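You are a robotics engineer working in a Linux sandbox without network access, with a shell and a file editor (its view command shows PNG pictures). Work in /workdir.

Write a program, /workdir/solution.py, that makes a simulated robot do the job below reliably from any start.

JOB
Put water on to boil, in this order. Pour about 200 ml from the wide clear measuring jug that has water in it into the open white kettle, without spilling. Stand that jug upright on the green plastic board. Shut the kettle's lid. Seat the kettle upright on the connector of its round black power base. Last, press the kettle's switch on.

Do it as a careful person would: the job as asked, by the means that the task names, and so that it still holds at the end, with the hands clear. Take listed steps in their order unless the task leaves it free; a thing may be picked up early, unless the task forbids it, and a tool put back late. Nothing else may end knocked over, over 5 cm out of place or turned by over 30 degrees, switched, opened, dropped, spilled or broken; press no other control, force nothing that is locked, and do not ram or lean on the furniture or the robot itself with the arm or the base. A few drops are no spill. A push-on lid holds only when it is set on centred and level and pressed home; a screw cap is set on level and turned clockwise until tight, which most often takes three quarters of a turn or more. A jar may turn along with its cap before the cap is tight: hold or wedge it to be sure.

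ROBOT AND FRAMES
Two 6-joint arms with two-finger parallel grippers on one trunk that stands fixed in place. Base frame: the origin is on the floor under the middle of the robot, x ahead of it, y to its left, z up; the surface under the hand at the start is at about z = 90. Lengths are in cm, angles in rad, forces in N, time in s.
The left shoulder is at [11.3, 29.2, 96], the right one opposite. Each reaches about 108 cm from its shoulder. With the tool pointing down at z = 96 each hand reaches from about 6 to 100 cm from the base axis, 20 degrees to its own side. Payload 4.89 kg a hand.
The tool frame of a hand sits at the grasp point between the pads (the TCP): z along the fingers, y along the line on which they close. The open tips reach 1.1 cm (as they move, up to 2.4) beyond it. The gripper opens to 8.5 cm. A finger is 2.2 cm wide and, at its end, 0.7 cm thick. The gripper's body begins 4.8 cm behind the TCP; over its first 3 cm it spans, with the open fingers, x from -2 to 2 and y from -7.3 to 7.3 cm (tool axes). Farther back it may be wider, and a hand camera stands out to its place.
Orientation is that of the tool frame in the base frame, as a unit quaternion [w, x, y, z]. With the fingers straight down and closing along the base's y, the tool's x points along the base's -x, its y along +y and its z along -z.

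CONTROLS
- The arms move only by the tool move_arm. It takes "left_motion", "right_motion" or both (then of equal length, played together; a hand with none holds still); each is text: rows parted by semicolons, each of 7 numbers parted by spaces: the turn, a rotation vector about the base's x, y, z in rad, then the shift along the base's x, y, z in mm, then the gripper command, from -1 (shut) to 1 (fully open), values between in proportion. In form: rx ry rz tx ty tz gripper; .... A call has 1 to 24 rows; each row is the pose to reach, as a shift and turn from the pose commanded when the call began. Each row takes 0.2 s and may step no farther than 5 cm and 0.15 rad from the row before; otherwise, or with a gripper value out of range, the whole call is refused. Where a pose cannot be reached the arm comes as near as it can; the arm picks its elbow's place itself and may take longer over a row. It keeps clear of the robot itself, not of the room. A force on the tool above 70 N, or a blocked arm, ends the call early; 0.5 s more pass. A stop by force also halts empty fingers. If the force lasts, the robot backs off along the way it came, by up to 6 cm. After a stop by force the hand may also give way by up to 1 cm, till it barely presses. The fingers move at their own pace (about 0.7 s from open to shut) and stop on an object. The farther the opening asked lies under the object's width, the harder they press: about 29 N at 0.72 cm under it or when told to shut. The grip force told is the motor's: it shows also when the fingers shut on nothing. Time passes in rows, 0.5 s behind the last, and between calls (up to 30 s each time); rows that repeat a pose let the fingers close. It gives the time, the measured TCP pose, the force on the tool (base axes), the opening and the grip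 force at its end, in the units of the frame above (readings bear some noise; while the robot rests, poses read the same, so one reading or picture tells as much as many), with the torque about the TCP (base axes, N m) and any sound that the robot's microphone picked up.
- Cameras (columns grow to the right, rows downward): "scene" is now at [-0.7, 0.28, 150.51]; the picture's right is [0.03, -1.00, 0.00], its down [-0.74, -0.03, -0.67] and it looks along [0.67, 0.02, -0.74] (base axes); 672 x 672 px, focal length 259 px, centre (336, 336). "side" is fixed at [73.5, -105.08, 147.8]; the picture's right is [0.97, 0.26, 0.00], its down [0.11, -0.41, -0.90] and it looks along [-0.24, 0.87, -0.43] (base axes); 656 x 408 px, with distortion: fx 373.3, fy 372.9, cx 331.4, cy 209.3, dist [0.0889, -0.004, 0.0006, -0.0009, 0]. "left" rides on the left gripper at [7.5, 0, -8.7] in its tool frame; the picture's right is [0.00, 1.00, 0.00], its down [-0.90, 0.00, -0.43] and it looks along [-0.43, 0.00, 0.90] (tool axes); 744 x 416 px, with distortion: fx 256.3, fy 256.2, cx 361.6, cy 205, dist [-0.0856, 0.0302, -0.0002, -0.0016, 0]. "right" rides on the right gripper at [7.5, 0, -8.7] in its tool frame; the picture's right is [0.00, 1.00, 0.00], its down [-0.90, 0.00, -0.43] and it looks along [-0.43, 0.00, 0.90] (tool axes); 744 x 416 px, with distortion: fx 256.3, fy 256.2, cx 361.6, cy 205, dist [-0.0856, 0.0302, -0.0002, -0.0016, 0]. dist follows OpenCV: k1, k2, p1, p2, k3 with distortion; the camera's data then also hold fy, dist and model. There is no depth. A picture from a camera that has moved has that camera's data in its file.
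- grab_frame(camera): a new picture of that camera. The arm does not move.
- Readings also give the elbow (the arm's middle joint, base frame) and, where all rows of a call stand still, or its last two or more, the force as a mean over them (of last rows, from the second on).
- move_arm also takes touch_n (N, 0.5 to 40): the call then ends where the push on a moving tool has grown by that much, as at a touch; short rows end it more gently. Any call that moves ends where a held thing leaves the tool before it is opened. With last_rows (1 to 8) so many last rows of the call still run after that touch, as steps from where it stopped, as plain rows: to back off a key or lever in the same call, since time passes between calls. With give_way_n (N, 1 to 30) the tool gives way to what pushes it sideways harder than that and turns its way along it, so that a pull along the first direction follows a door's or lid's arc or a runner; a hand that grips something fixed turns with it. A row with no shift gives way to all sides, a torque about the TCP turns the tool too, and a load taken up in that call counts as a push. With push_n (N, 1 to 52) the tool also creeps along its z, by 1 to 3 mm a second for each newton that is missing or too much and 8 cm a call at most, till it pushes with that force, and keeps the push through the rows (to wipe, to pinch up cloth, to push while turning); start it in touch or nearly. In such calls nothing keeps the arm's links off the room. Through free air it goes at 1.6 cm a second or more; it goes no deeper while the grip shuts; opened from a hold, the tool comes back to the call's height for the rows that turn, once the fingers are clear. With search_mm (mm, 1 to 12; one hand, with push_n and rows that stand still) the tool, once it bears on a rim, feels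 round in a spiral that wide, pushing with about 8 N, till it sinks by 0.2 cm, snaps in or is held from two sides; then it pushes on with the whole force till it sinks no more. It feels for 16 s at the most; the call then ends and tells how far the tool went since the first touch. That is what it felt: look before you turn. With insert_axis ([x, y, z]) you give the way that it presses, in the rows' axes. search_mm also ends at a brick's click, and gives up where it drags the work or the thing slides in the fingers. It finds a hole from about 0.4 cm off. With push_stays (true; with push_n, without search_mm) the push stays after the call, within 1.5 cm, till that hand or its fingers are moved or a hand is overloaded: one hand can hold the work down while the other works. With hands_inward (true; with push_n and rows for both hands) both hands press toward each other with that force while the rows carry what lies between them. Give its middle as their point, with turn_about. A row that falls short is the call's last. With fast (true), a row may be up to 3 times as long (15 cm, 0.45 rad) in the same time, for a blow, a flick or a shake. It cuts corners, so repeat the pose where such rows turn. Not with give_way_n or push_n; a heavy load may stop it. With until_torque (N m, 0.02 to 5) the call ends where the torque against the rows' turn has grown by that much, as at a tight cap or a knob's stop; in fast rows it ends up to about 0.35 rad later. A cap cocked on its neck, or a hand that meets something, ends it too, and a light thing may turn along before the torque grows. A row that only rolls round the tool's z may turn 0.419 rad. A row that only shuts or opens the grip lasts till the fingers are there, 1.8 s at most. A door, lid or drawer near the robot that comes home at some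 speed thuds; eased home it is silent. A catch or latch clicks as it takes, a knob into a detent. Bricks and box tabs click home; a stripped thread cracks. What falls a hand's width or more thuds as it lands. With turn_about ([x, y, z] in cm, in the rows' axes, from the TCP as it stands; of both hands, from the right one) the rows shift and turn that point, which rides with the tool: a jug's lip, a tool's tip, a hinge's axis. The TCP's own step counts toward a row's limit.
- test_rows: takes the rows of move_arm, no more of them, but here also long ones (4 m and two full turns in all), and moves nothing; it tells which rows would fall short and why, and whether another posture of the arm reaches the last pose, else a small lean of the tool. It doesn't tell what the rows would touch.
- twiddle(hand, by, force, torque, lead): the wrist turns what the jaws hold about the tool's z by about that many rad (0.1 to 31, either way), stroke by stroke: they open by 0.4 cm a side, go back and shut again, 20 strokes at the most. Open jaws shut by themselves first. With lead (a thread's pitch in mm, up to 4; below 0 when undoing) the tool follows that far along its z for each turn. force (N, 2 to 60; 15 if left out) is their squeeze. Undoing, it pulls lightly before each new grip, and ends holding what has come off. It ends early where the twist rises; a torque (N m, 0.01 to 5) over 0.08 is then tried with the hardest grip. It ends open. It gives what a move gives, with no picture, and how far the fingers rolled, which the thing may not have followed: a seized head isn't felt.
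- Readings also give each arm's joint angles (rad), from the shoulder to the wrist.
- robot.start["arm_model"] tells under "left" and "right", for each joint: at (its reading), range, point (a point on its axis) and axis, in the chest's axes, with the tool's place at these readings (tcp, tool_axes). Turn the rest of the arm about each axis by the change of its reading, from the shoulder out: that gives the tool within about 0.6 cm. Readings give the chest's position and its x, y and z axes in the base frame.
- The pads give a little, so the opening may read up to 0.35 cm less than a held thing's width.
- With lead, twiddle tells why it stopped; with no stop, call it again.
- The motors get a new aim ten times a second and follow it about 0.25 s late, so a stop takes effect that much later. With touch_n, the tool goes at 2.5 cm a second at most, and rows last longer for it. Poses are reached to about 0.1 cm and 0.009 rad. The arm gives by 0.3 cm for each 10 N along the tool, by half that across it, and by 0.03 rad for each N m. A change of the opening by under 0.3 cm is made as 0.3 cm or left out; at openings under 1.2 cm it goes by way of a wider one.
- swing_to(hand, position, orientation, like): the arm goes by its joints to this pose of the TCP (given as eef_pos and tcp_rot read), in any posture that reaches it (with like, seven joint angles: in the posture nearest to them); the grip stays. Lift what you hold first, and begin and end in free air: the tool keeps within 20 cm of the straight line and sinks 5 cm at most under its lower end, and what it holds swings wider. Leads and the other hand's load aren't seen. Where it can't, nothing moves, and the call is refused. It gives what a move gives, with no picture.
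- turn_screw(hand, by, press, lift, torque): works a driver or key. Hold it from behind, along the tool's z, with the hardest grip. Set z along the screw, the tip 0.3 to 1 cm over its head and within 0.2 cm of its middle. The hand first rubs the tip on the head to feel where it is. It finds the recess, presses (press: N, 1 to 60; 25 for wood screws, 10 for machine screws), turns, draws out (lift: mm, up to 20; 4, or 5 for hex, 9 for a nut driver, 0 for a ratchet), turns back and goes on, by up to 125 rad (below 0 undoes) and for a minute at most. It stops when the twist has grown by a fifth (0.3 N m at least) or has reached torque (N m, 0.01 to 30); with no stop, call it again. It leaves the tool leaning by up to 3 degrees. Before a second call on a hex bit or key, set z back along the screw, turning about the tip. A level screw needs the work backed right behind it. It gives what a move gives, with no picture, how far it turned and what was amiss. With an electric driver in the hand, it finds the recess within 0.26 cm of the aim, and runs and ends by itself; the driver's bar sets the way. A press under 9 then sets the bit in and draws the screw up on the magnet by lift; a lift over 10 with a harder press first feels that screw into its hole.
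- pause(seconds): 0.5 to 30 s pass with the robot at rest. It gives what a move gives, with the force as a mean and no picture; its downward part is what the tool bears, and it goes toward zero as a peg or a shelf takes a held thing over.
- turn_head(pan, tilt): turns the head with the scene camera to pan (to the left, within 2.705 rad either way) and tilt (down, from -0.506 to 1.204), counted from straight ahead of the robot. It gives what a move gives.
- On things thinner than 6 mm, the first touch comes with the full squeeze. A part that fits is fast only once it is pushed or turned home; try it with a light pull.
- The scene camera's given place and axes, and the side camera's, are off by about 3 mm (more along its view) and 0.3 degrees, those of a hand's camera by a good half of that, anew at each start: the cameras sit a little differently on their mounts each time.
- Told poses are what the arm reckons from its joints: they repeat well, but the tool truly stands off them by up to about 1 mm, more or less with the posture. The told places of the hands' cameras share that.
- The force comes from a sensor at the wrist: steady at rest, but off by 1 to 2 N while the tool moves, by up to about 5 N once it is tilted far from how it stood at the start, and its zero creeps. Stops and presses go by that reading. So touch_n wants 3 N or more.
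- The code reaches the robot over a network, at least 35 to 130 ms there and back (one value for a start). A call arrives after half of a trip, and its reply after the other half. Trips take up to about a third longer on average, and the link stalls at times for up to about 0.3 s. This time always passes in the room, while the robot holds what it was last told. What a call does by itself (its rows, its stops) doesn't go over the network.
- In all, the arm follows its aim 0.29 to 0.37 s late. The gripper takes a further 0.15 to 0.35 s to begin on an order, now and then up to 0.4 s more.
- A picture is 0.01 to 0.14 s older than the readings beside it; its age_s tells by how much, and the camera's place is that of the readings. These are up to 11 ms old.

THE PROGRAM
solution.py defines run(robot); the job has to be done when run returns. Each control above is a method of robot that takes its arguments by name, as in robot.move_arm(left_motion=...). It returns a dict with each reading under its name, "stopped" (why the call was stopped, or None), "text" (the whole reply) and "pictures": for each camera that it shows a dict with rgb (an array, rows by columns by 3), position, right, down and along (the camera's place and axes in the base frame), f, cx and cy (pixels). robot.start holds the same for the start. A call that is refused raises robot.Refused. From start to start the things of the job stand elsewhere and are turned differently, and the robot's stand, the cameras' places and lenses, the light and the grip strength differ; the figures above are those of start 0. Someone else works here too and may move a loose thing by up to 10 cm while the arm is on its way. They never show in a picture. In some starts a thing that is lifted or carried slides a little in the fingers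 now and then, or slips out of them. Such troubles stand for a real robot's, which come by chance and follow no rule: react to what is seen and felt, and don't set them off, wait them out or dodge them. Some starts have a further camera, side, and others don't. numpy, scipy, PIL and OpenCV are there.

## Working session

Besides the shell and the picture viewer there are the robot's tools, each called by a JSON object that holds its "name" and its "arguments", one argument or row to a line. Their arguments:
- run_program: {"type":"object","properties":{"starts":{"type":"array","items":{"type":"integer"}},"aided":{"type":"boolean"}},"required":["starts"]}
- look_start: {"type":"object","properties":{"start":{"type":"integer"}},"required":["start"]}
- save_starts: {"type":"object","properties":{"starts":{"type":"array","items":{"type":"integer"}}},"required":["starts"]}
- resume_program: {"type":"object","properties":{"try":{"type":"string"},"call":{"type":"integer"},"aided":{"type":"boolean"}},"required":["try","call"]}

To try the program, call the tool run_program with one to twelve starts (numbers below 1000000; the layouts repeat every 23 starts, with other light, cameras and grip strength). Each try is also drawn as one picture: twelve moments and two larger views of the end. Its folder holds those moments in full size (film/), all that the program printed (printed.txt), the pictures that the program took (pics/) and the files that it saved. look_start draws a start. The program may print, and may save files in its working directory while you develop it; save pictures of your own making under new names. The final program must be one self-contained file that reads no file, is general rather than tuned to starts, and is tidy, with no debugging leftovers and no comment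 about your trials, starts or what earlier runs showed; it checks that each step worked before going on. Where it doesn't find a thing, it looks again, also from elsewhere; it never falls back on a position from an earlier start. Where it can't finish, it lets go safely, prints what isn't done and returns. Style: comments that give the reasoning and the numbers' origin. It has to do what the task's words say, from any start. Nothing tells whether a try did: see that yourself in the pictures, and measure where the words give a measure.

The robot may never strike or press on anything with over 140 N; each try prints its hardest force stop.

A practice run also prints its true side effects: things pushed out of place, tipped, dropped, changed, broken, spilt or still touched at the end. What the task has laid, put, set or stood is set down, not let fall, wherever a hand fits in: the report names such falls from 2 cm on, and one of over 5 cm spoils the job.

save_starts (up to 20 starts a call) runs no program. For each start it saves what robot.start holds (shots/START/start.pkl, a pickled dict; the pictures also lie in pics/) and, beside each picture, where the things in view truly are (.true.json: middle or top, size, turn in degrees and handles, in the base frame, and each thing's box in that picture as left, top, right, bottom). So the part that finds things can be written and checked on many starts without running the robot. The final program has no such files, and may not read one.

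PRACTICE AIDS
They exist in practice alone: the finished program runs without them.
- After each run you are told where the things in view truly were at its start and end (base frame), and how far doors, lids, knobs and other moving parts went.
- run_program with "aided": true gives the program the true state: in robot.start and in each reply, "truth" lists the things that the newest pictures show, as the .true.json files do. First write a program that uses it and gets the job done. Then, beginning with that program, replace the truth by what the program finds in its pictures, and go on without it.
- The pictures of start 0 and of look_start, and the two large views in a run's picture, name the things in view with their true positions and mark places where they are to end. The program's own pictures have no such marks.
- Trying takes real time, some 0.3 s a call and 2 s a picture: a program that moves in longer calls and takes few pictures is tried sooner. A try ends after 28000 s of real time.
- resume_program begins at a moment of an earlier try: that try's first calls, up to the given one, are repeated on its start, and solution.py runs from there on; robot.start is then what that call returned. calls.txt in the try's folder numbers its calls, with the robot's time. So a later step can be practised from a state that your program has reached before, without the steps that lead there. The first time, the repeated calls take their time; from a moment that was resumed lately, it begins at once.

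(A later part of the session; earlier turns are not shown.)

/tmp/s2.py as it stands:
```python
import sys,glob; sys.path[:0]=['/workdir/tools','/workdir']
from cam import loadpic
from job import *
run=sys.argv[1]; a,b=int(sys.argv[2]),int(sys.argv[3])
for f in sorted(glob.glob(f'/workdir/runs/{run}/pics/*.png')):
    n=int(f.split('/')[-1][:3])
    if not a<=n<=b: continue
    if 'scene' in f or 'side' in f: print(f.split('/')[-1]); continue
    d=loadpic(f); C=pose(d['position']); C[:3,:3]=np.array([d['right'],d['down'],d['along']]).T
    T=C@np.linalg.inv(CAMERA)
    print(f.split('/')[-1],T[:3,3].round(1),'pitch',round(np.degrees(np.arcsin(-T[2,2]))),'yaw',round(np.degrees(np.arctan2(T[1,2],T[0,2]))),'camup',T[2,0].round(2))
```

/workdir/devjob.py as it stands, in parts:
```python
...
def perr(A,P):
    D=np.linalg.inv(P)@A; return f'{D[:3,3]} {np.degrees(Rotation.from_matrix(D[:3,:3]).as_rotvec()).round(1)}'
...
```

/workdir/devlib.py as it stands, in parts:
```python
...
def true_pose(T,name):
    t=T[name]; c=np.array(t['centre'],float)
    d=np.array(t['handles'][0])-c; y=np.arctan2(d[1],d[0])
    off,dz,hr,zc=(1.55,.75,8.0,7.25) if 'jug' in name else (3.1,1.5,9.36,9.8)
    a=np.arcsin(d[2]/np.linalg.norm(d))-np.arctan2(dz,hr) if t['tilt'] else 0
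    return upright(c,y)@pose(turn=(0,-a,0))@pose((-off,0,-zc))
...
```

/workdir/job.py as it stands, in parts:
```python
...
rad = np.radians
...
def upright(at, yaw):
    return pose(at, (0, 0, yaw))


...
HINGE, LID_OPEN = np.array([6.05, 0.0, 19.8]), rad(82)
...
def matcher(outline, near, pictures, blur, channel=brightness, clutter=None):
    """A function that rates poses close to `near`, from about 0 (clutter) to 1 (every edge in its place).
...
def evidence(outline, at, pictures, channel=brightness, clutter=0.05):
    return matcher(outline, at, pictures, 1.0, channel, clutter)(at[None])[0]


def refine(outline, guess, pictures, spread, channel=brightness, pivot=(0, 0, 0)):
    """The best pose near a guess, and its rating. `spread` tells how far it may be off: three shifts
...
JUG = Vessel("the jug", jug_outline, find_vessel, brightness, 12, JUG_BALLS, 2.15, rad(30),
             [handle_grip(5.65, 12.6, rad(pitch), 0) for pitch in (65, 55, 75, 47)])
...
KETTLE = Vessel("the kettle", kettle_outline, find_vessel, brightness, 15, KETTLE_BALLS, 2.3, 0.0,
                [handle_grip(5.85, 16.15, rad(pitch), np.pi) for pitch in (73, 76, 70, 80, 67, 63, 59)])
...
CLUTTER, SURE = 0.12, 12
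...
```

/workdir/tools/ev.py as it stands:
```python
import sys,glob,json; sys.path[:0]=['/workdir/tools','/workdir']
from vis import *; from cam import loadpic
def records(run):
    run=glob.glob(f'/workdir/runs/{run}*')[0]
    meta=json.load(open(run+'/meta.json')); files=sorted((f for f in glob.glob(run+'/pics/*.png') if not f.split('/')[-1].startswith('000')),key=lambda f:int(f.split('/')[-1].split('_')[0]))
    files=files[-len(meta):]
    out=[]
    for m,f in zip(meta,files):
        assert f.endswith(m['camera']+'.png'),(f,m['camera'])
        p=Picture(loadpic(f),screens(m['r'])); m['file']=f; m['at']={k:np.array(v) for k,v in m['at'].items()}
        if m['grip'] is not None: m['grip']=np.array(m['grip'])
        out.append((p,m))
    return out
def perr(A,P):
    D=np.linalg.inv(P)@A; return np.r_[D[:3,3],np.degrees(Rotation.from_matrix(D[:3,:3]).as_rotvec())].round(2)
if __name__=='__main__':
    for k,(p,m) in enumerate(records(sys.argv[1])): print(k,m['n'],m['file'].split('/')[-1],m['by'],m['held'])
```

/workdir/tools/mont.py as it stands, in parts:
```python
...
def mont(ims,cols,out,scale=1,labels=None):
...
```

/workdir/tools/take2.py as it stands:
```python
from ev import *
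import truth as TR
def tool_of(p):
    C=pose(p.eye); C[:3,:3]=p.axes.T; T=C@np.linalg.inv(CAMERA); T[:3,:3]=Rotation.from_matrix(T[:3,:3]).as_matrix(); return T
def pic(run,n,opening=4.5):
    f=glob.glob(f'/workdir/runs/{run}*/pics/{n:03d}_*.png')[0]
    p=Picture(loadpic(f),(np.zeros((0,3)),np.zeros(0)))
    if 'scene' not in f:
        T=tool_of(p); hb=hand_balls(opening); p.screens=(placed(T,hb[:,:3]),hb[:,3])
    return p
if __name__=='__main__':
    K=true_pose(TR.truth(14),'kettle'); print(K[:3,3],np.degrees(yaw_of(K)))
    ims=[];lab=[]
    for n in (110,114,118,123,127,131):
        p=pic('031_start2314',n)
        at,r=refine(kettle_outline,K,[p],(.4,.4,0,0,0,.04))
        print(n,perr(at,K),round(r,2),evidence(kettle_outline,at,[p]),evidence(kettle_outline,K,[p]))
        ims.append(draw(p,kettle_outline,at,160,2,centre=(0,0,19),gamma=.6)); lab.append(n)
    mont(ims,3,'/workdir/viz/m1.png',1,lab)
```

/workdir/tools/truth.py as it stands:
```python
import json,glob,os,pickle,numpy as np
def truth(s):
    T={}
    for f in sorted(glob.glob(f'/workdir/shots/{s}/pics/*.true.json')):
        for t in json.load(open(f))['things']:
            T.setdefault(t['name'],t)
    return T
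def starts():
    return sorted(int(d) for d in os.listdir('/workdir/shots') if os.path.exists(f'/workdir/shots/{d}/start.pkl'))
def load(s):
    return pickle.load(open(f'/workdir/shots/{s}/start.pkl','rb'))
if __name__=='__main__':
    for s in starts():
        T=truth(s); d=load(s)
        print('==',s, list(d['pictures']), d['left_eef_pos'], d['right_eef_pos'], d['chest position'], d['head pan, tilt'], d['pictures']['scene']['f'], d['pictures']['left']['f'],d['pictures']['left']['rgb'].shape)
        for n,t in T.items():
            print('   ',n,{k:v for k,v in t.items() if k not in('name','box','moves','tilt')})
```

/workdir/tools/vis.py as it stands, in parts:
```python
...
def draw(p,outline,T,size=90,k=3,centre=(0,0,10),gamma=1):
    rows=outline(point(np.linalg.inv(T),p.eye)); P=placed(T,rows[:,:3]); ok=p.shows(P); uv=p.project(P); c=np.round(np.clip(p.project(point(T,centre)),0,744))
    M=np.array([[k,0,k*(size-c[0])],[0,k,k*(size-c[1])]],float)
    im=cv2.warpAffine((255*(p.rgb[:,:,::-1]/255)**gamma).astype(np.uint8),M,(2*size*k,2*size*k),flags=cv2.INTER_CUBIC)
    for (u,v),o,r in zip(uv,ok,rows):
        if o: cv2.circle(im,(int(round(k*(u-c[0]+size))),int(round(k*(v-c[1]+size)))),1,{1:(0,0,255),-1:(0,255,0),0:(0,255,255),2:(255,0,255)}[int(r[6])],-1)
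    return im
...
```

View /workdir/viz/m1.png

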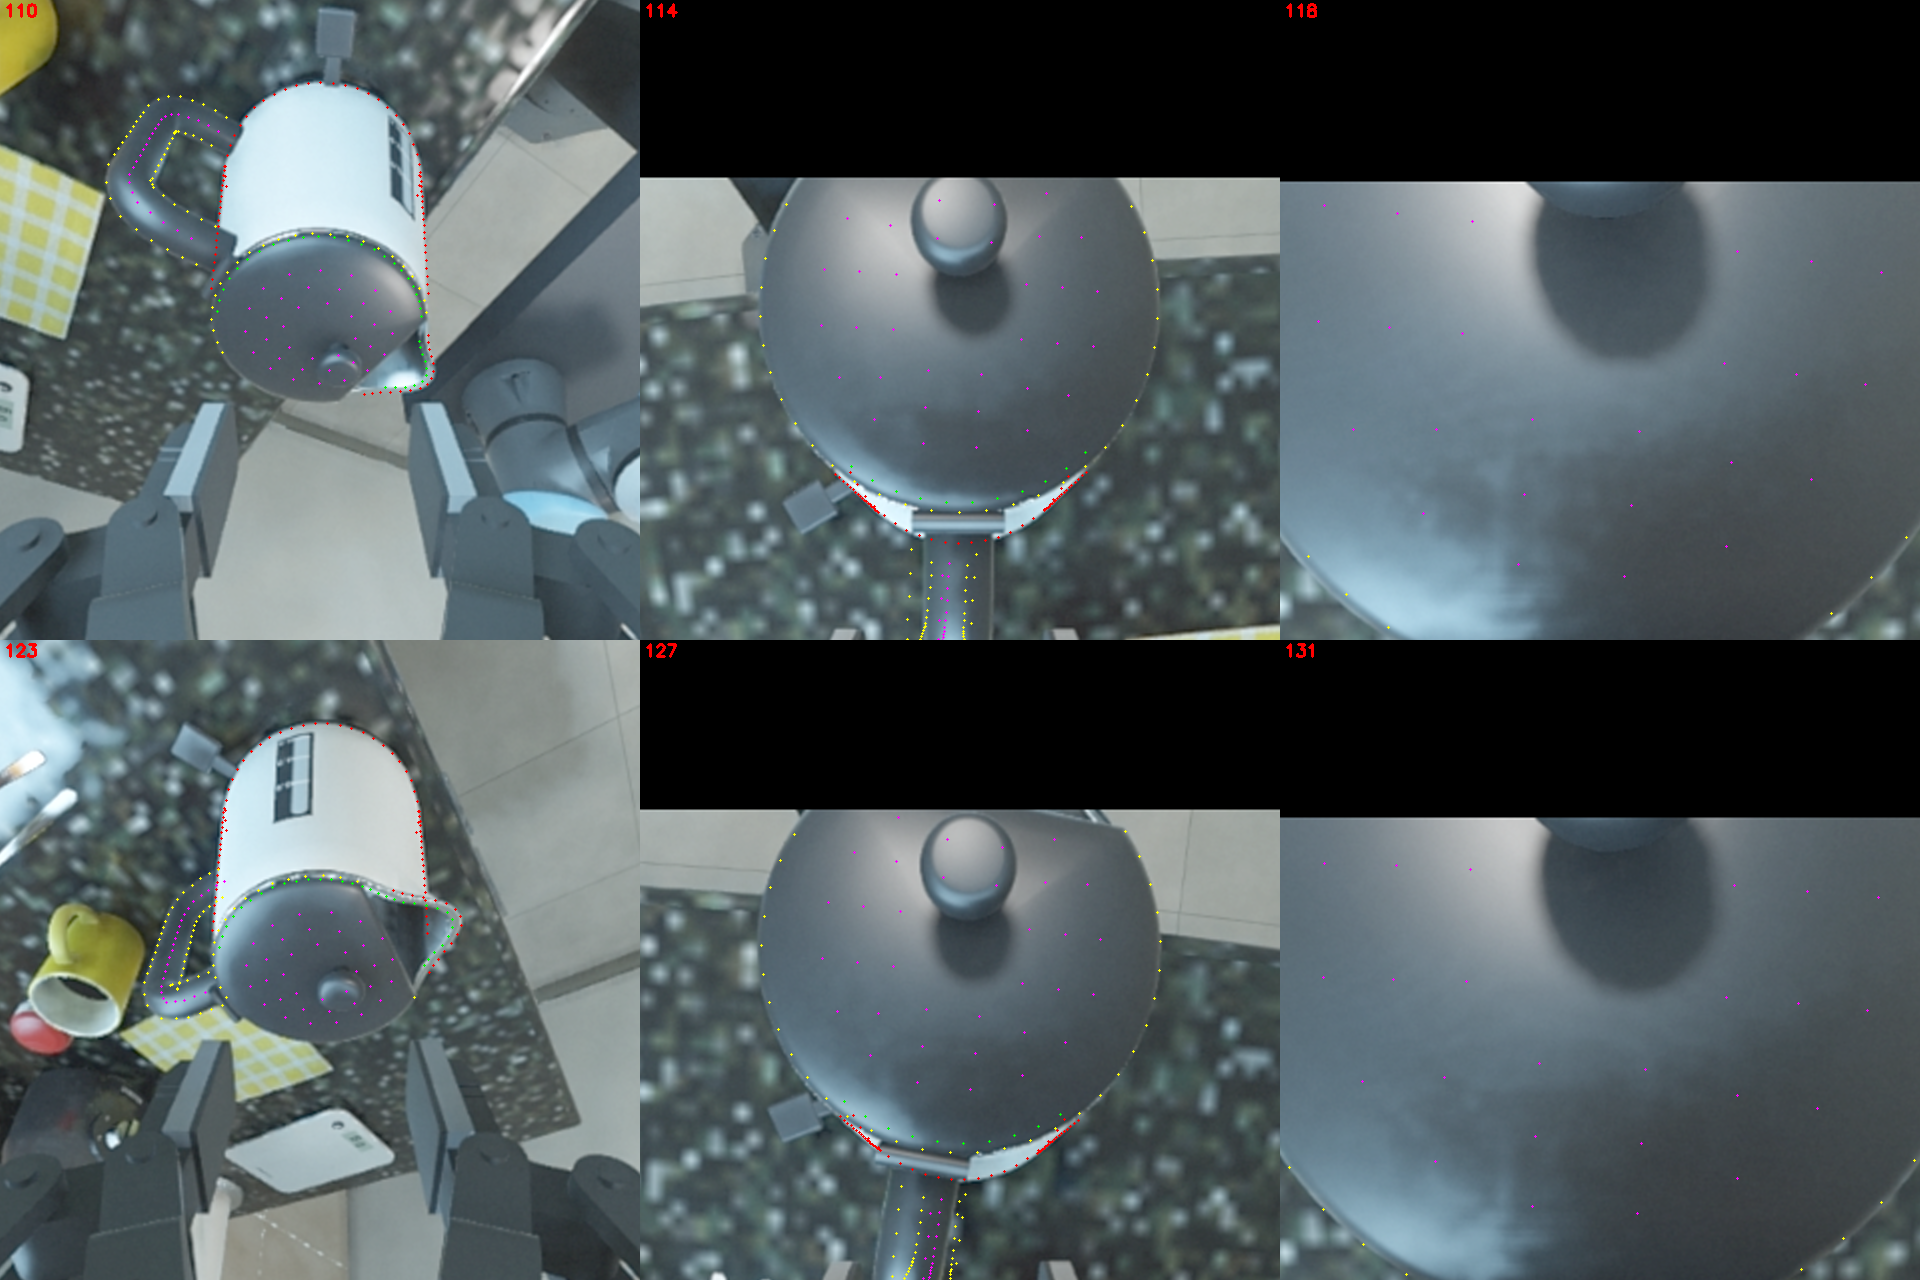

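```bash
cd /workdir; cat devjob.py; cat > tools/take3.py <<'EOF'
from take2 import *
for run in sorted(glob.glob('/workdir/runs/02[67]*')):
    rec=records(run.split('/')[-1])
    for k,(p,m) in enumerate(rec[1:],1):
        if m['by'][-1]=='take' and rec[k-1][1]['by'][-1]=='take':
            v=JUG if m['lid'] else KETTLE; m0=rec[k-1][1]; tn='measuring jug' if v is JUG else 'kettle'
            P=true_pose(m0['T'],tn); T=tool_of(p); g=np.linalg.inv(m['at'][v.name])@T
            pitch=np.degrees(np.arcsin(-T[2,2])); best=min(v.grips,key=lambda G:abs(G[2,2]-T[2,2]))
            print(run[-8:],v.name[4:7],round(pitch),'up' if T[2,0]>0 else 'dn','was',perr(m0['at'][v.name],P)[[0,1,5]],'now',perr(m['at'][v.name],P)[[0,1,5]],'short',(g[:3,3]-best[:3,3]).round(2))
EOF
OMP_NUM_THREADS=1 python tools/take3.py; python /tmp/s2.py 031_start2322 0 70
```

```text
"""Development wrapper: logs calls, sightings against the truth, and saves what each picture truly shows."""
from devlib import *
import job as J, json, re, traceback
class DLink(Link):
    def __init__(s,robot):
        super().__init__(robot); s.T={}; s.note(robot.start); s.n=0; s.log=[]
    def note(s,r):
        for t in r.get('truth') or []: s.T[t['name']]=t
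    def call(s,name,**kw):
        r=super().call(name,**kw); s.note(r); s.n+=1
        h=[l for l in r['text'].splitlines() if l.startswith('heard')]
        for l in r['text'].splitlines():
            if ('leant' in l or 'hardest press' in l) and l not in s.log: s.log.append(l); print(f'   [{s.n}] ODD',l)
        if r['stopped'] or h:
            hand='right' if 'right_motion' in kw else 'left'
            print(f'   [{s.n}] t={s.reply["time"]}',str(r['stopped'])[:70],h,s.reply[hand+'_eef_pos'],s.reply[hand+'_contact_force'])
        return r
_follow=Arm.follow
def follow(s,path,*a,**k):
    ok=_follow(s,path,*a,**k)
    if not ok and not s.link.reply['stopped']: print(f'   [{s.link.n}] FELL SHORT',s.hand,s.joints,s.pose[:3,3],'goal',path[-1][:3,3],inverse(s.hand,path[-1]),'|',s.link.reply['text'].splitlines()[9:])
    return ok
Arm.follow=follow
NAMES={JUG:'measuring jug',KETTLE:'kettle',BOARD:'plastic board',BASE:'kettle base'}
def perr(A,P):
    D=np.linalg.inv(P)@A; return f'{D[:3,3]} {np.degrees(Rotation.from_matrix(D[:3,:3]).as_rotvec()).round(1)}'
def callers(): return [f.name for f in traceback.extract_stack() if f.filename.endswith('/job.py')]
class DJob(Job):
    def __init__(s,robot):
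        super().__init__(robot); s.link=DLink(robot); s.left.link=s.right.link=s.link; s.meta=[]
    def say(s,*a): print(f'[{s.link.n}] t={s.link.reply["time"]}',*a,flush=True)
    def terr(s,v,at=None):
        at=s.at[v] if at is None else at
        o=f'{at[:3,3].round(1)} y{np.degrees(yaw_of(at)):.0f} t{np.degrees(tilt_of(at)):.1f}'
        if NAMES[v] not in s.link.T: return o
        if v in (BOARD,BASE): return o+f' err {at[:2,3]-s.link.T[NAMES[v]]["centre"][:2]}'
        return o+f' err {perr(at,true_pose(s.link.T,NAMES[v]))}'
    def look(s,c):
        p=super().look(c); r=s.link.reply
        s.meta.append(dict(n=s.link.n,camera=c,by=callers()[-4:],T=dict(s.link.T),corner=None if s.corner is None else s.corner.tolist(),water=(s.filled,s.water),held=s.held and s.held.name,holder=s.holder and s.holder.hand,lid=s.lid_angle,
            at={v.name:a.tolist() for v,a in s.at.items()},grip=None if s.grip is None else s.grip.tolist(),
            r={k:r[k] for k in r if k.endswith(('joint angles','gripper_width','eef_pos','tcp_rot','contact_force')) or k=='time'}))
        json.dump(s.meta,open('meta.json','w')); return p
    def spot(s,thing,pictures,anywhere=False):
        at=super().spot(thing,pictures,anywhere)
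        s.say('  spot',thing.name[4:],'/'.join(callers()[-2:]),len(pictures),'NONE' if at is None else f'{s.terr(thing,at)} ev {evidence(s.outline(thing),at,pictures,thing.channel,CLUTTER):.0f}')
        return at
    def check_hold(s):
        r=super().check_hold(); s.say('  hold',s.terr(s.held),'grip',s.grip[[0,2],3],round(np.degrees(np.arcsin(-s.grip[2,2])),1),s.holder.read('gripper_width')); return r
    def measure_water(s):
        v=super().measure_water(); s.say('water',v); return v
    def take(s,v,arm,g):
        s.say('take',arm.hand,v.name,round(np.degrees(np.arcsin(-g[2,2]))),'cam',np.sign(g[2,0])); super().take(v,arm,g)
    def carry(s,route,onto=None):
        s.say('carry to',onto and onto.name,route[-1][:3,3],round(np.degrees(yaw_of(route[-1]))),'route',len(route),'z',route[:,2,3].max().round()); super().carry(route,onto)
    def stand_down(s):
        s.say('stand down',s.terr(s.held)); super().stand_down(); s.say('stood down',not s.held)
    def let_go(s,arm):
        if s.held: s.say('let go',s.terr(s.held),arm.read('contact_force'))
        super().let_go(arm)
    def begin_poke(s,*a):
        arm,path=super().begin_poke(*a); s.say('poke',arm.hand,'z',path[0][:3,2],'x',path[0][:3,0]); return arm,path
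    def attempt(s,step):
        s.say('=====',step.__name__); return super().attempt(step)
    def look_from(s,arm,*a):
        r=super().look_from(arm,*a)
        if not r: s.say('NO VIEW',arm.hand,callers()[-2:])
        return r
def run(robot):
    J.Job=DJob; t=time.process_time(); w=time.time(); out=sys.stdout; sys.stdout=open('log.txt','w',1)
    try: J.run(robot)
    except Exception: traceback.print_exc(file=sys.stdout)
    sys.stdout.close(); sys.stdout=out
    for l in open('log.txt'):
        if l.startswith(('Going','Not','The ','Poured','Traceback','  File')) or any(k in l for k in ('FELL','blocked','ODD','above 70')): print(l.rstrip()[:170])
    print('cpu',round(time.process_time()-t),'wall',round(time.time()-w))
def restore(robot,run,n):
    import glob
    run=glob.glob(f'/workdir/runs/{run}*')[0]; s=int(run.split('start')[-1]); m=[m for m in json.load(open(run+'/meta.json')) if m['n']<=n][-1]
    j=DJob(robot); j.link.T={**m['T'],**j.link.T}; V={v.name:v for v in NAMES}
    j.at={V[k]:np.array(a) for k,a in m['at'].items()}; j.lid_angle=m['lid']; j.corner=np.array(m['corner'])
    j.filled,j.water=m['water']; j.link.n=n
    if m['held']:
        j.held=V[m['held']]; j.holder=getattr(j,m['holder']); j.grip=j.taken=np.array(m['grip']); j.holder.opening=0
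    return j
_start21 jug 65 up was [-0.09 -0.15 -0.38] now [-0.11 -0.05 -0.55] short [-0.02  0.07  0.14]
_start21 jug 65 up was [-0.05  0.08 -1.01] now [ 0.04  0.   -0.84] short [0.06 0.02 0.06]
_start21 jug 65 up was [-0.04 -0.18  0.79] now [-0.09 -0.08  0.28] short [-0.03  0.05  0.06]
_start21 ket 73 dn was [-0.02  0.19 -0.94] now [ 0.11  0.11 -0.33] short [ 0.04 -0.04  0.13]
_start46 jug 65 up was [ 0.24 -0.07 -0.13] now [ 0.03  0.14 -0.41] short [0.12 0.12 0.04]
_start46 ket 67 dn was [-0.34  0.16 -1.13] now [-0.    0.01 -0.15] short [-0.11  0.05  0.07]
_start47 jug 65 up was [0.34 0.01 0.82] now [-0.05 -0.2   1.18] short [0.13 0.09 0.09]
_start47 ket 73 dn was [-0.18 -0.24  1.38] now [0.32 0.09 0.29] short [ 0.08 -0.1   0.12]
_start48 jug 65 up was [ 0.05  0.12 -0.6 ] now [ 0.18  0.19 -0.25] short [0.13 0.12 0.18]
_start48 ket 70 dn was [ 0.11  0.01 -0.14] now [ 0.05 -0.   -0.23] short [ 0.14 -0.02  0.07]
_start49 jug 65 up was [-0.14 -0.16  0.35] now [-0.17 -0.34  1.35] short [-0.14  0.05  0.1 ]
_start49 ket 70 dn was [-0.1   0.04  1.52] now [ 0.26  0.21 -0.35] short [0.09 0.08 0.07]
_start50 jug 65 up was [ 0.17 -0.06  0.13] now [-0.46  0.16 -0.29] short [-0.16 -0.08  0.16]
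_start50 ket 67 dn was [-0.29 -0.15 -1.1 ] now [ 0.2  -0.29 -0.22] short [ 0.1  -0.17  0.11]
_start51 jug 65 up was [ 0.1  -0.33  1.28] now [-0.14  0.07  0.44] short [-0.12 -0.05  0.15]
_start51 jug 65 up was [-0.21  0.    0.45] now [-0.16 -0.01  0.4 ] short [-0.04 -0.18  0.11]
_start51 ket 63 dn was [-0.2   0.02 -0.01] now [ 0.25 -0.08  0.1 ] short [0.18 0.06 0.08]
_start52 jug 65 up was [-0.06  0.15  0.38] now [-0.19  0.29 -1.17] short [-0.12  0.03  0.06]
_start52 ket 73 dn was [-0.23 -0.31  1.58] now [ 0.33 -0.23  0.71] short [ 0.12 -0.09  0.13]
_start55 jug 65 up was [ 0.11  0.25 -0.77] now [ 0.22  0.06 -0.01] short [0.05 0.03 0.1 ]
_start55 ket 70 dn was [ 0.08 -0.1  -1.2 ] now [-0.03 -0.03 -0.18] short [ 0.07 -0.06  0.11]
_start56 jug 75 up was [0.22 0.11 1.01] now [0.13 0.3  0.83] short [0.05 0.18 0.11]
_start56 jug 65 up was [ 0.07  0.34 -0.2 ] now [ 0.12  0.34 -0.26] short [0.08 0.15 0.12]
_start56 ket 70 dn was [-0.29 -0.21 -0.17] now [-0.25 -0.27  0.33] short [-0.02 -0.02  0.14]
_start57 jug 65 up was [-0.1   0.15 -0.04] now [-0.07 -0.1   0.19] short [-0.   -0.    0.03]
_start57 ket 67 dn was [-0.07 -0.12  0.68] now [-0.   -0.24  0.61] short [-0.03 -0.13  0.08]
_start59 jug 65 up was [-0.26  0.06  0.28] now [-0.18 -0.08 -0.25] short [-0.1   0.07  0.12]
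_start59 ket 73 dn was [ 0.21  0.   -2.6 ] now [ 0.06  0.11 -0.81] short [-0.06 -0.14  0.09]
_start60 jug 65 up was [ 0.29 -0.11 -0.41] now [ 0.07 -0.23  0.11] short [-0.13 -0.03  0.06]
_start60 ket 73 up was [-0.03  0.47  0.45] now [ 0.09  0.17 -0.  ] short [0.01 0.15 0.08]
_start60 ket 59 dn was [ 0.19 -0.09 -0.3 ] now [-0.36  0.38 -0.4 ] short [0.19 0.19 0.6 ]
_start61 jug 75 up was [ 0.4   0.06 -0.05] now [ 0.28 -0.25 -0.22] short [ 0.08 -0.01  0.1 ]
_start61 jug 65 up was [ 0.45 -0.18 -0.53] now [ 0.43 -0.06 -1.07] short [0.17 0.02 0.17]
_start61 jug 65 up was [ 0.19 -0.28 -0.07] now [ 0.37 -0.13 -0.81] short [0.08 0.05 0.19]
_start61 jug 65 up was [-0.01 -0.25 -0.42] now [ 0.1  -0.13 -1.  ] short [-0.09 -0.08  0.12]
_start61 ket 73 dn was [-0.15 -0.05 -0.11] now [-0.02  0.13 -0.07] short [ 0.18 -0.07  0.13]
_start62 jug 65 up was [ 0.13 -0.02 -0.13] now [-0.09  0.09 -0.09] short [-0.   -0.02  0.17]
_start62 jug 65 up was [0.04 0.09 0.49] now [-0.07 -0.07  0.27] short [0.12 0.1  0.14]
_start62 ket 67 dn was [-0.34  0.2  -0.1 ] now [ 0.11  0.04 -0.49] short [ 0.02 -0.16  0.12]
_start63 jug 65 up was [-0.09 -0.21  0.05] now [-0.05  0.02  0.42] short [-0.05 -0.01  0.12]
_start63 ket 70 dn was [-0.19 -0.08  0.49] now [-0.29 -0.02 -0.02] short [0.08 0.08 0.21]
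_start64 jug 65 up was [-0.11  0.21 -0.34] now [0.06 0.18 0.57] short [-0.02  0.14  0.14]
_start64 ket 73 up was [ 0.14  0.47 -3.95] now [ 0.15 -0.04 -4.37] short [ 0.1  -0.08  0.12]
_start64 ket 67 dn was [-0.05 -0.05 -3.38] now [-0.   -0.09 -0.41] short [ 0.14 -0.02  0.02]
_start66 jug 65 up was [ 0.09 -0.31  0.46] now [ 0.37 -0.43  1.16] short [ 0.07 -0.15  0.04]
_start66 ket 67 dn was [ 0.19 -0.14  0.69] now [-0.21 -0.02  0.45] short [ 0.11 -0.1   0.21]
_start67 jug 65 up was [ 0.21  0.08 -0.12] now [ 0.31  0.06 -0.52] short [-0.1   0.05  0.16]
_start67 jug 65 up was [ 0.29  0.17 -0.24] now [ 0.39  0.2  -0.18] short [-0.07  0.16  0.17]
_start67 ket 70 dn was [-0.51 -0.18  0.  ] now [-0.42 -0.1  -0.3 ] short [ 0.14 -0.1   0.72]
_start68 jug 65 up was [ 0.03  0.16 -0.1 ] now [0.05 0.11 0.51] short [-0.08  0.02  0.09]
_start68 ket 67 dn was [-0.19  0.16 -2.64] now [-0.26 -0.02 -0.22] short [0.01 0.02 0.19]
_start70 jug 65 up was [ 0.03 -0.07  0.24] now [ 0.09  0.2  -0.11] short [0.18 0.   0.15]
_start70 ket 67 dn was [-0.36 -0.01  2.92] now [ 0.03 -0.26  0.52] short [-0.02 -0.09  0.09]
_start71 jug 65 up was [ 0.17  0.03 -0.46] now [-0.05 -0.08 -0.39] short [-0.06 -0.14  0.05]
_start71 jug 65 up was [ 0.02 -0.05 -0.51] now [ 0.03  0.03 -0.38] short [ 0.12 -0.03 -0.  ]
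_start71 ket 67 dn was [-0.12  0.08 -0.96] now [ 0.04 -0.06 -0.37] short [-0.09 -0.09  0.12]
_start74 jug 65 up was [ 0.01 -0.05  0.63] now [ 0.11 -0.19  0.3 ] short [-0.07 -0.08  0.1 ]
_start74 jug 65 up was [-0.04 -0.1  -0.06] now [ 0.01 -0.05 -0.43] short [-0.06 -0.01  0.14]
_start74 jug 65 up was [ 0.28 -0.06 -0.28] now [ 0.24 -0.06 -0.09] short [0.08 0.03 0.12]
_start74 ket 63 dn was [-0.03  0.23 -0.41] now [-0.    0.23 -0.42] short [0.12 0.06 0.02]
_start74 ket 63 dn was [-0.13  0.25 -0.51] now [-0.1   0.26 -0.37] short [0.08 0.11 0.14]
_start82 jug 65 up was [-0.16 -0.01  0.25] now [-0.24 -0.09 -0.44] short [-0.01 -0.13  0.06]
_start82 ket 63 dn was [ 0.24  0.1  -0.75] now [ 0.3   0.04 -0.75] short [ 0.19 -0.02  0.15]/tmp/s2.py:11: RuntimeWarning: invalid value encountered in arcsin
  print(f.split('/')[-1],T[:3,3].round(1),'pitch',round(np.degrees(np.arcsin(-T[2,2]))),'yaw',round(np.degrees(np.arctan2(T[1,2],T[0,2]))),'camup',T[2,0].round(2))
Traceback (most recent call last):
  File "/tmp/s2.py", line 11, in <module>
    print(f.split('/')[-1],T[:3,3].round(1),'pitch',round(np.degrees(np.arcsin(-T[2,2]))),'yaw',round(np.degrees(np.arctan2(T[1,2],T[0,2]))),'camup',T[2,0].round(2))
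                                                    ~~~~~^^^^^^^^^^^^^^^^^^^^^^^^^^^^^^^^
ValueError: cannot convert float NaN to integer
```

```bash
cd /workdir; sed -i 's/np.arcsin(-T\[2,2\])/np.arcsin(np.clip(-T[2,2],-1,1))/' /tmp/s2.py; python /tmp/s2.py 031_start2322 0 60; head -50 runs/031_start2322/calls.txt | tr '\n' ';'; cat > /tmp/y.py <<'EOF'
import sys; sys.path[:0]=['/workdir/tools','/workdir']
from take2 import *
K=true_pose(TR.truth(14),'kettle')
for n in (114,127,140,164):
    p=pic('031_start2314',n)
    at,r=refine(kettle_outline,K,[p],(.4,.4,0,0,0,0))
    P=np.array([at@upright(0,rad(a)) for a in range(-8,9)])
    print(n,perr(at,K),(100*matcher(kettle_outline,at,[p],1.0)(P)).round(0),(100*matcher(kettle_outline,at,[p],2.0)(P)).round(0))
EOF
OMP_NUM_THREADS=1 python /tmp/y.py
```

```text
000_left.png [ 27.7  38.3 136.3] pitch 90 yaw -52 camup -0.0
000_right.png [ 38.7   3.1 130.7] pitch 90 yaw -50 camup -0.0
000_scene.png
000_side.png
006_left.png [ 45.9  14.6 117.1] pitch 38 yaw -90 camup 0.79
007_scene.png
011_left.png [ 38.3   6.2 110.9] pitch 65 yaw -47 camup 0.42
016_left.png [ 41.1   3.8 102.7] pitch 65 yaw -47 camup 0.42
019_left.png [ 41.2   3.8 105.6] pitch 66 yaw -47 camup 0.41
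023_left.png [ 46.1  -1.5 108.5] pitch 85 yaw 133 camup -0.08
027_left.png [ 47.3  -2.9 108.9] pitch 78 yaw 133 camup -0.21
031_left.png [ 46.7  -2.3 108.7] pitch 81 yaw 131 camup -0.16
035_left.png [ 46.3   9.  106.6] pitch 65 yaw -85 camup 0.43
036_scene.png
038_left.png [ 52.7  11.4 106.7] pitch 65 yaw -130 camup 0.42
039_scene.png
042_left.png [ 56.3  10.1 106.8] pitch 65 yaw 179 camup 0.42
043_scene.png
045_left.png [ 54.4   7.8 108.6] pitch 65 yaw 135 camup 0.42
046_scene.png
047_scene.png
049_left.png [ 58.4  12.1 112.2] pitch 69 yaw 132 camup 0.35
050_scene.png
051_scene.png
053_left.png [ 62.2  23.1 121.4] pitch 86 yaw -55 camup -0.08
054_scene.png
058_right.png [ 39.1  23.7 129.2] pitch 62 yaw 60 camup -0.47
059_scene.png
1 17.3 s move_arm;2 22.5 s move_arm;3 26.7 s move_arm;4 26.7 s grab_frame;5 26.8 s grab_frame;6 33.4 s move_arm;7 36.2 s move_arm;8 36.2 s grab_frame;9 38.4 s move_arm;10 43.5 s move_arm;11 43.6 s grab_frame;12 45.1 s move_arm;13 47.2 s move_arm;14 47.3 s grab_frame;15 52.5 s move_arm;16 55.0 s pause;17 55.1 s grab_frame;18 57.8 s move_arm;19 60.3 s pause;20 60.4 s grab_frame;21 62.8 s move_arm;22 65.3 s pause;23 65.4 s grab_frame;24 69.8 s move_arm;25 74.2 s move_arm;26 74.3 s grab_frame;27 74.8 s grab_frame;28 79.7 s move_arm;29 79.8 s grab_frame;30 80.2 s grab_frame;31 85.9 s move_arm;32 85.9 s grab_frame;33 86.3 s grab_frame;34 91.2 s move_arm;35 91.3 s grab_frame;36 91.7 s grab_frame;37 93.5 s grab_frame;38 98.3 s move_arm;39 98.3 s grab_frame;40 98.8 s grab_frame;41 100.7 s grab_frame;42 104.5 s move_arm;43 104.5 s grab_frame;44 104.9 s grab_frame;45 112.1 s move_arm;46 116.6 s move_arm;47 116.6 s grab_frame;48 116.7 s grab_frame;49 124.4 s move_arm;50 129.1 s move_arm;114 [-0.29 -0.18  0.    0.    0.    0.  ] [21. 21. 23. 25. 26. 24. 22.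 20. 23. 23. 22. 22. 24. 24. 25. 24. 23.] [19. 19. 22. 24. 25. 23. 20. 20. 20. 20. 20. 20. 19. 21. 24. 24. 22.]
127 [-0.25 -0.2   0.    0.    0.    0.  ] [24. 24. 26. 27. 24. 22. 20. 20. 25. 25. 25. 26. 25. 22. 20. 19. 20.] [23. 23. 25. 26. 23. 21. 19. 20. 22. 22. 23. 24. 23. 22. 20. 18. 18.]
140 [-0.32 -0.19  0.    0.    0.    0.  ] [24. 24. 24. 25. 24. 22. 21. 22. 24. 22. 24. 26. 27. 26. 23. 22. 21.] [22. 22. 23. 24. 22. 21. 20. 21. 21. 20. 22. 23. 25. 24. 22. 21. 20.]
164 [-0.54 -0.09  0.    0.    0.    0.  ] [25. 26. 25. 24. 22. 22. 21. 23. 27. 25. 26. 27. 25. 22. 20. 20. 20.] [24. 25. 25. 23. 22. 21. 20. 22. 24. 23. 25. 26. 23. 21. 19. 19. 19.]
```

```bash
cd /workdir; python /tmp/s2.py 031_start2322 58 110; cat > /tmp/y.py <<'EOF'
import sys; sys.path[:0]=['/workdir/tools','/workdir']
from take2 import *
K=true_pose(TR.truth(22),'kettle'); ol=partial(kettle_outline,lid_angle=LID_OPEN)
ims=[];lab=[]
ns=sorted(int(f.split('/')[-1][:3]) for f in glob.glob('/workdir/runs/031_start2322/pics/*.png'))
for n in [n for n in ns if 43<=n<=85]:
    p=pic('031_start2322',n)
    at,r=refine(ol,K,[p],(.4,.4,0,0,0,.04))
    print(n,perr(at,K),round(r,2),round(evidence(ol,at,[p],clutter=CLUTTER)))
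    ims.append(draw(p,ol,at,95,2,centre=(0,0,14),gamma=.6)); lab.append(n)
mont(ims[:20],5,'/workdir/viz/m1.png',1,lab)
EOF
OMP_NUM_THREADS=1 python /tmp/y.py
```

```text
058_right.png [ 39.1  23.7 129.2] pitch 62 yaw 60 camup -0.47
059_scene.png
065_left.png [ 65.8  27.5 121.4] pitch 86 yaw -37 camup -0.08
066_scene.png
068_scene.png
069_left.png [ 57.7  32.5 125.6] pitch 62 yaw -33 camup -0.47
072_left.png [ 56.4  33.3 125.8] pitch 55 yaw -31 camup -0.57
074_left.png [ 55.2  34.1 126.2] pitch 48 yaw -32 camup -0.67
078_left.png [ 53.8  34.7 126.4] pitch 41 yaw -32 camup -0.76
080_left.png [ 53.7  34.9 126.3] pitch 41 yaw -31 camup -0.76
083_left.png [ 53.7  34.9 126.3] pitch 41 yaw -31 camup -0.76
089_left.png [ 65.7  27.6 121.8] pitch 84 yaw -31 camup -0.11
092_left.png [ 64.2  28.4 122. ] pitch 78 yaw -31 camup -0.2
096_left.png [ 64.9  28.  121.8] pitch 82 yaw -29 camup -0.15
099_left.png [ 55.9  19.2 116.1] pitch 80 yaw 149 camup 0.18
100_scene.png
102_left.png [ 57.    4.5 106.8] pitch 64 yaw -177 camup 0.43
103_scene.png
105_left.png [ 55.4 -11.9 106.7] pitch 65 yaw -149 camup 0.42
106_scene.png
108_left.png [ 52.4 -29.2 106.8] pitch 65 yaw -120 camup 0.43
109_scene.png
43 [ 0.05 -0.41  0.    0.    0.    1.93] 0.11 -2
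45 [0.05 0.25 0.   0.   0.   0.18] 0.43 11
46 [-0.   -0.41  0.    0.    0.   -0.47] 0.03 -17
47 [ 0.01 -0.42  0.    0.    0.    0.03] 0.03 -17
49 [ 0.07  0.25  0.    0.    0.   -1.22] 0.3 6
50 [ 0.02 -0.41  0.    0.    0.    2.18] 0.07 -8
51 [-0.01 -0.42  0.    0.    0.   -0.55] 0.06 -11
53 [ 0.04  0.2   0.    0.    0.   -1.8 ] 0.08 -1
54 [ 0.06 -0.47  0.    0.    0.   -0.4 ] 0.25 24
58 [-0.16  0.19  0.    0.    0.   -1.57] 0.37 44
59 [ 0.07 -0.47  0.    0.    0.   -0.65] 0.25 24
65 [-0.05  0.36  0.    0.    0.   -1.2 ] 0.07 -1
66 [ 0.06 -0.45  0.    0.    0.   -0.35] 0.26 26
68 [ 0.09 -0.36  0.    0.    0.    6.33] 0.29 30
69 [-0.41  0.59  0.    0.    0.   -3.12] 0.06 -1
72 [ 0.21  0.81  0.    0.    0.   -3.59] 0.0 -2
74 [ 0.2   0.5   0.    0.    0.   -2.56] 0.04 -1
78 [ 0. -0.  0.  0.  0.  0.] 0.0 -1
80 [-0.12  0.28  0.    0.    0.   -1.25] 0.05 -1
83 [-0.08  0.21  0.    0.    0.   -0.96] 0.05 -1
```

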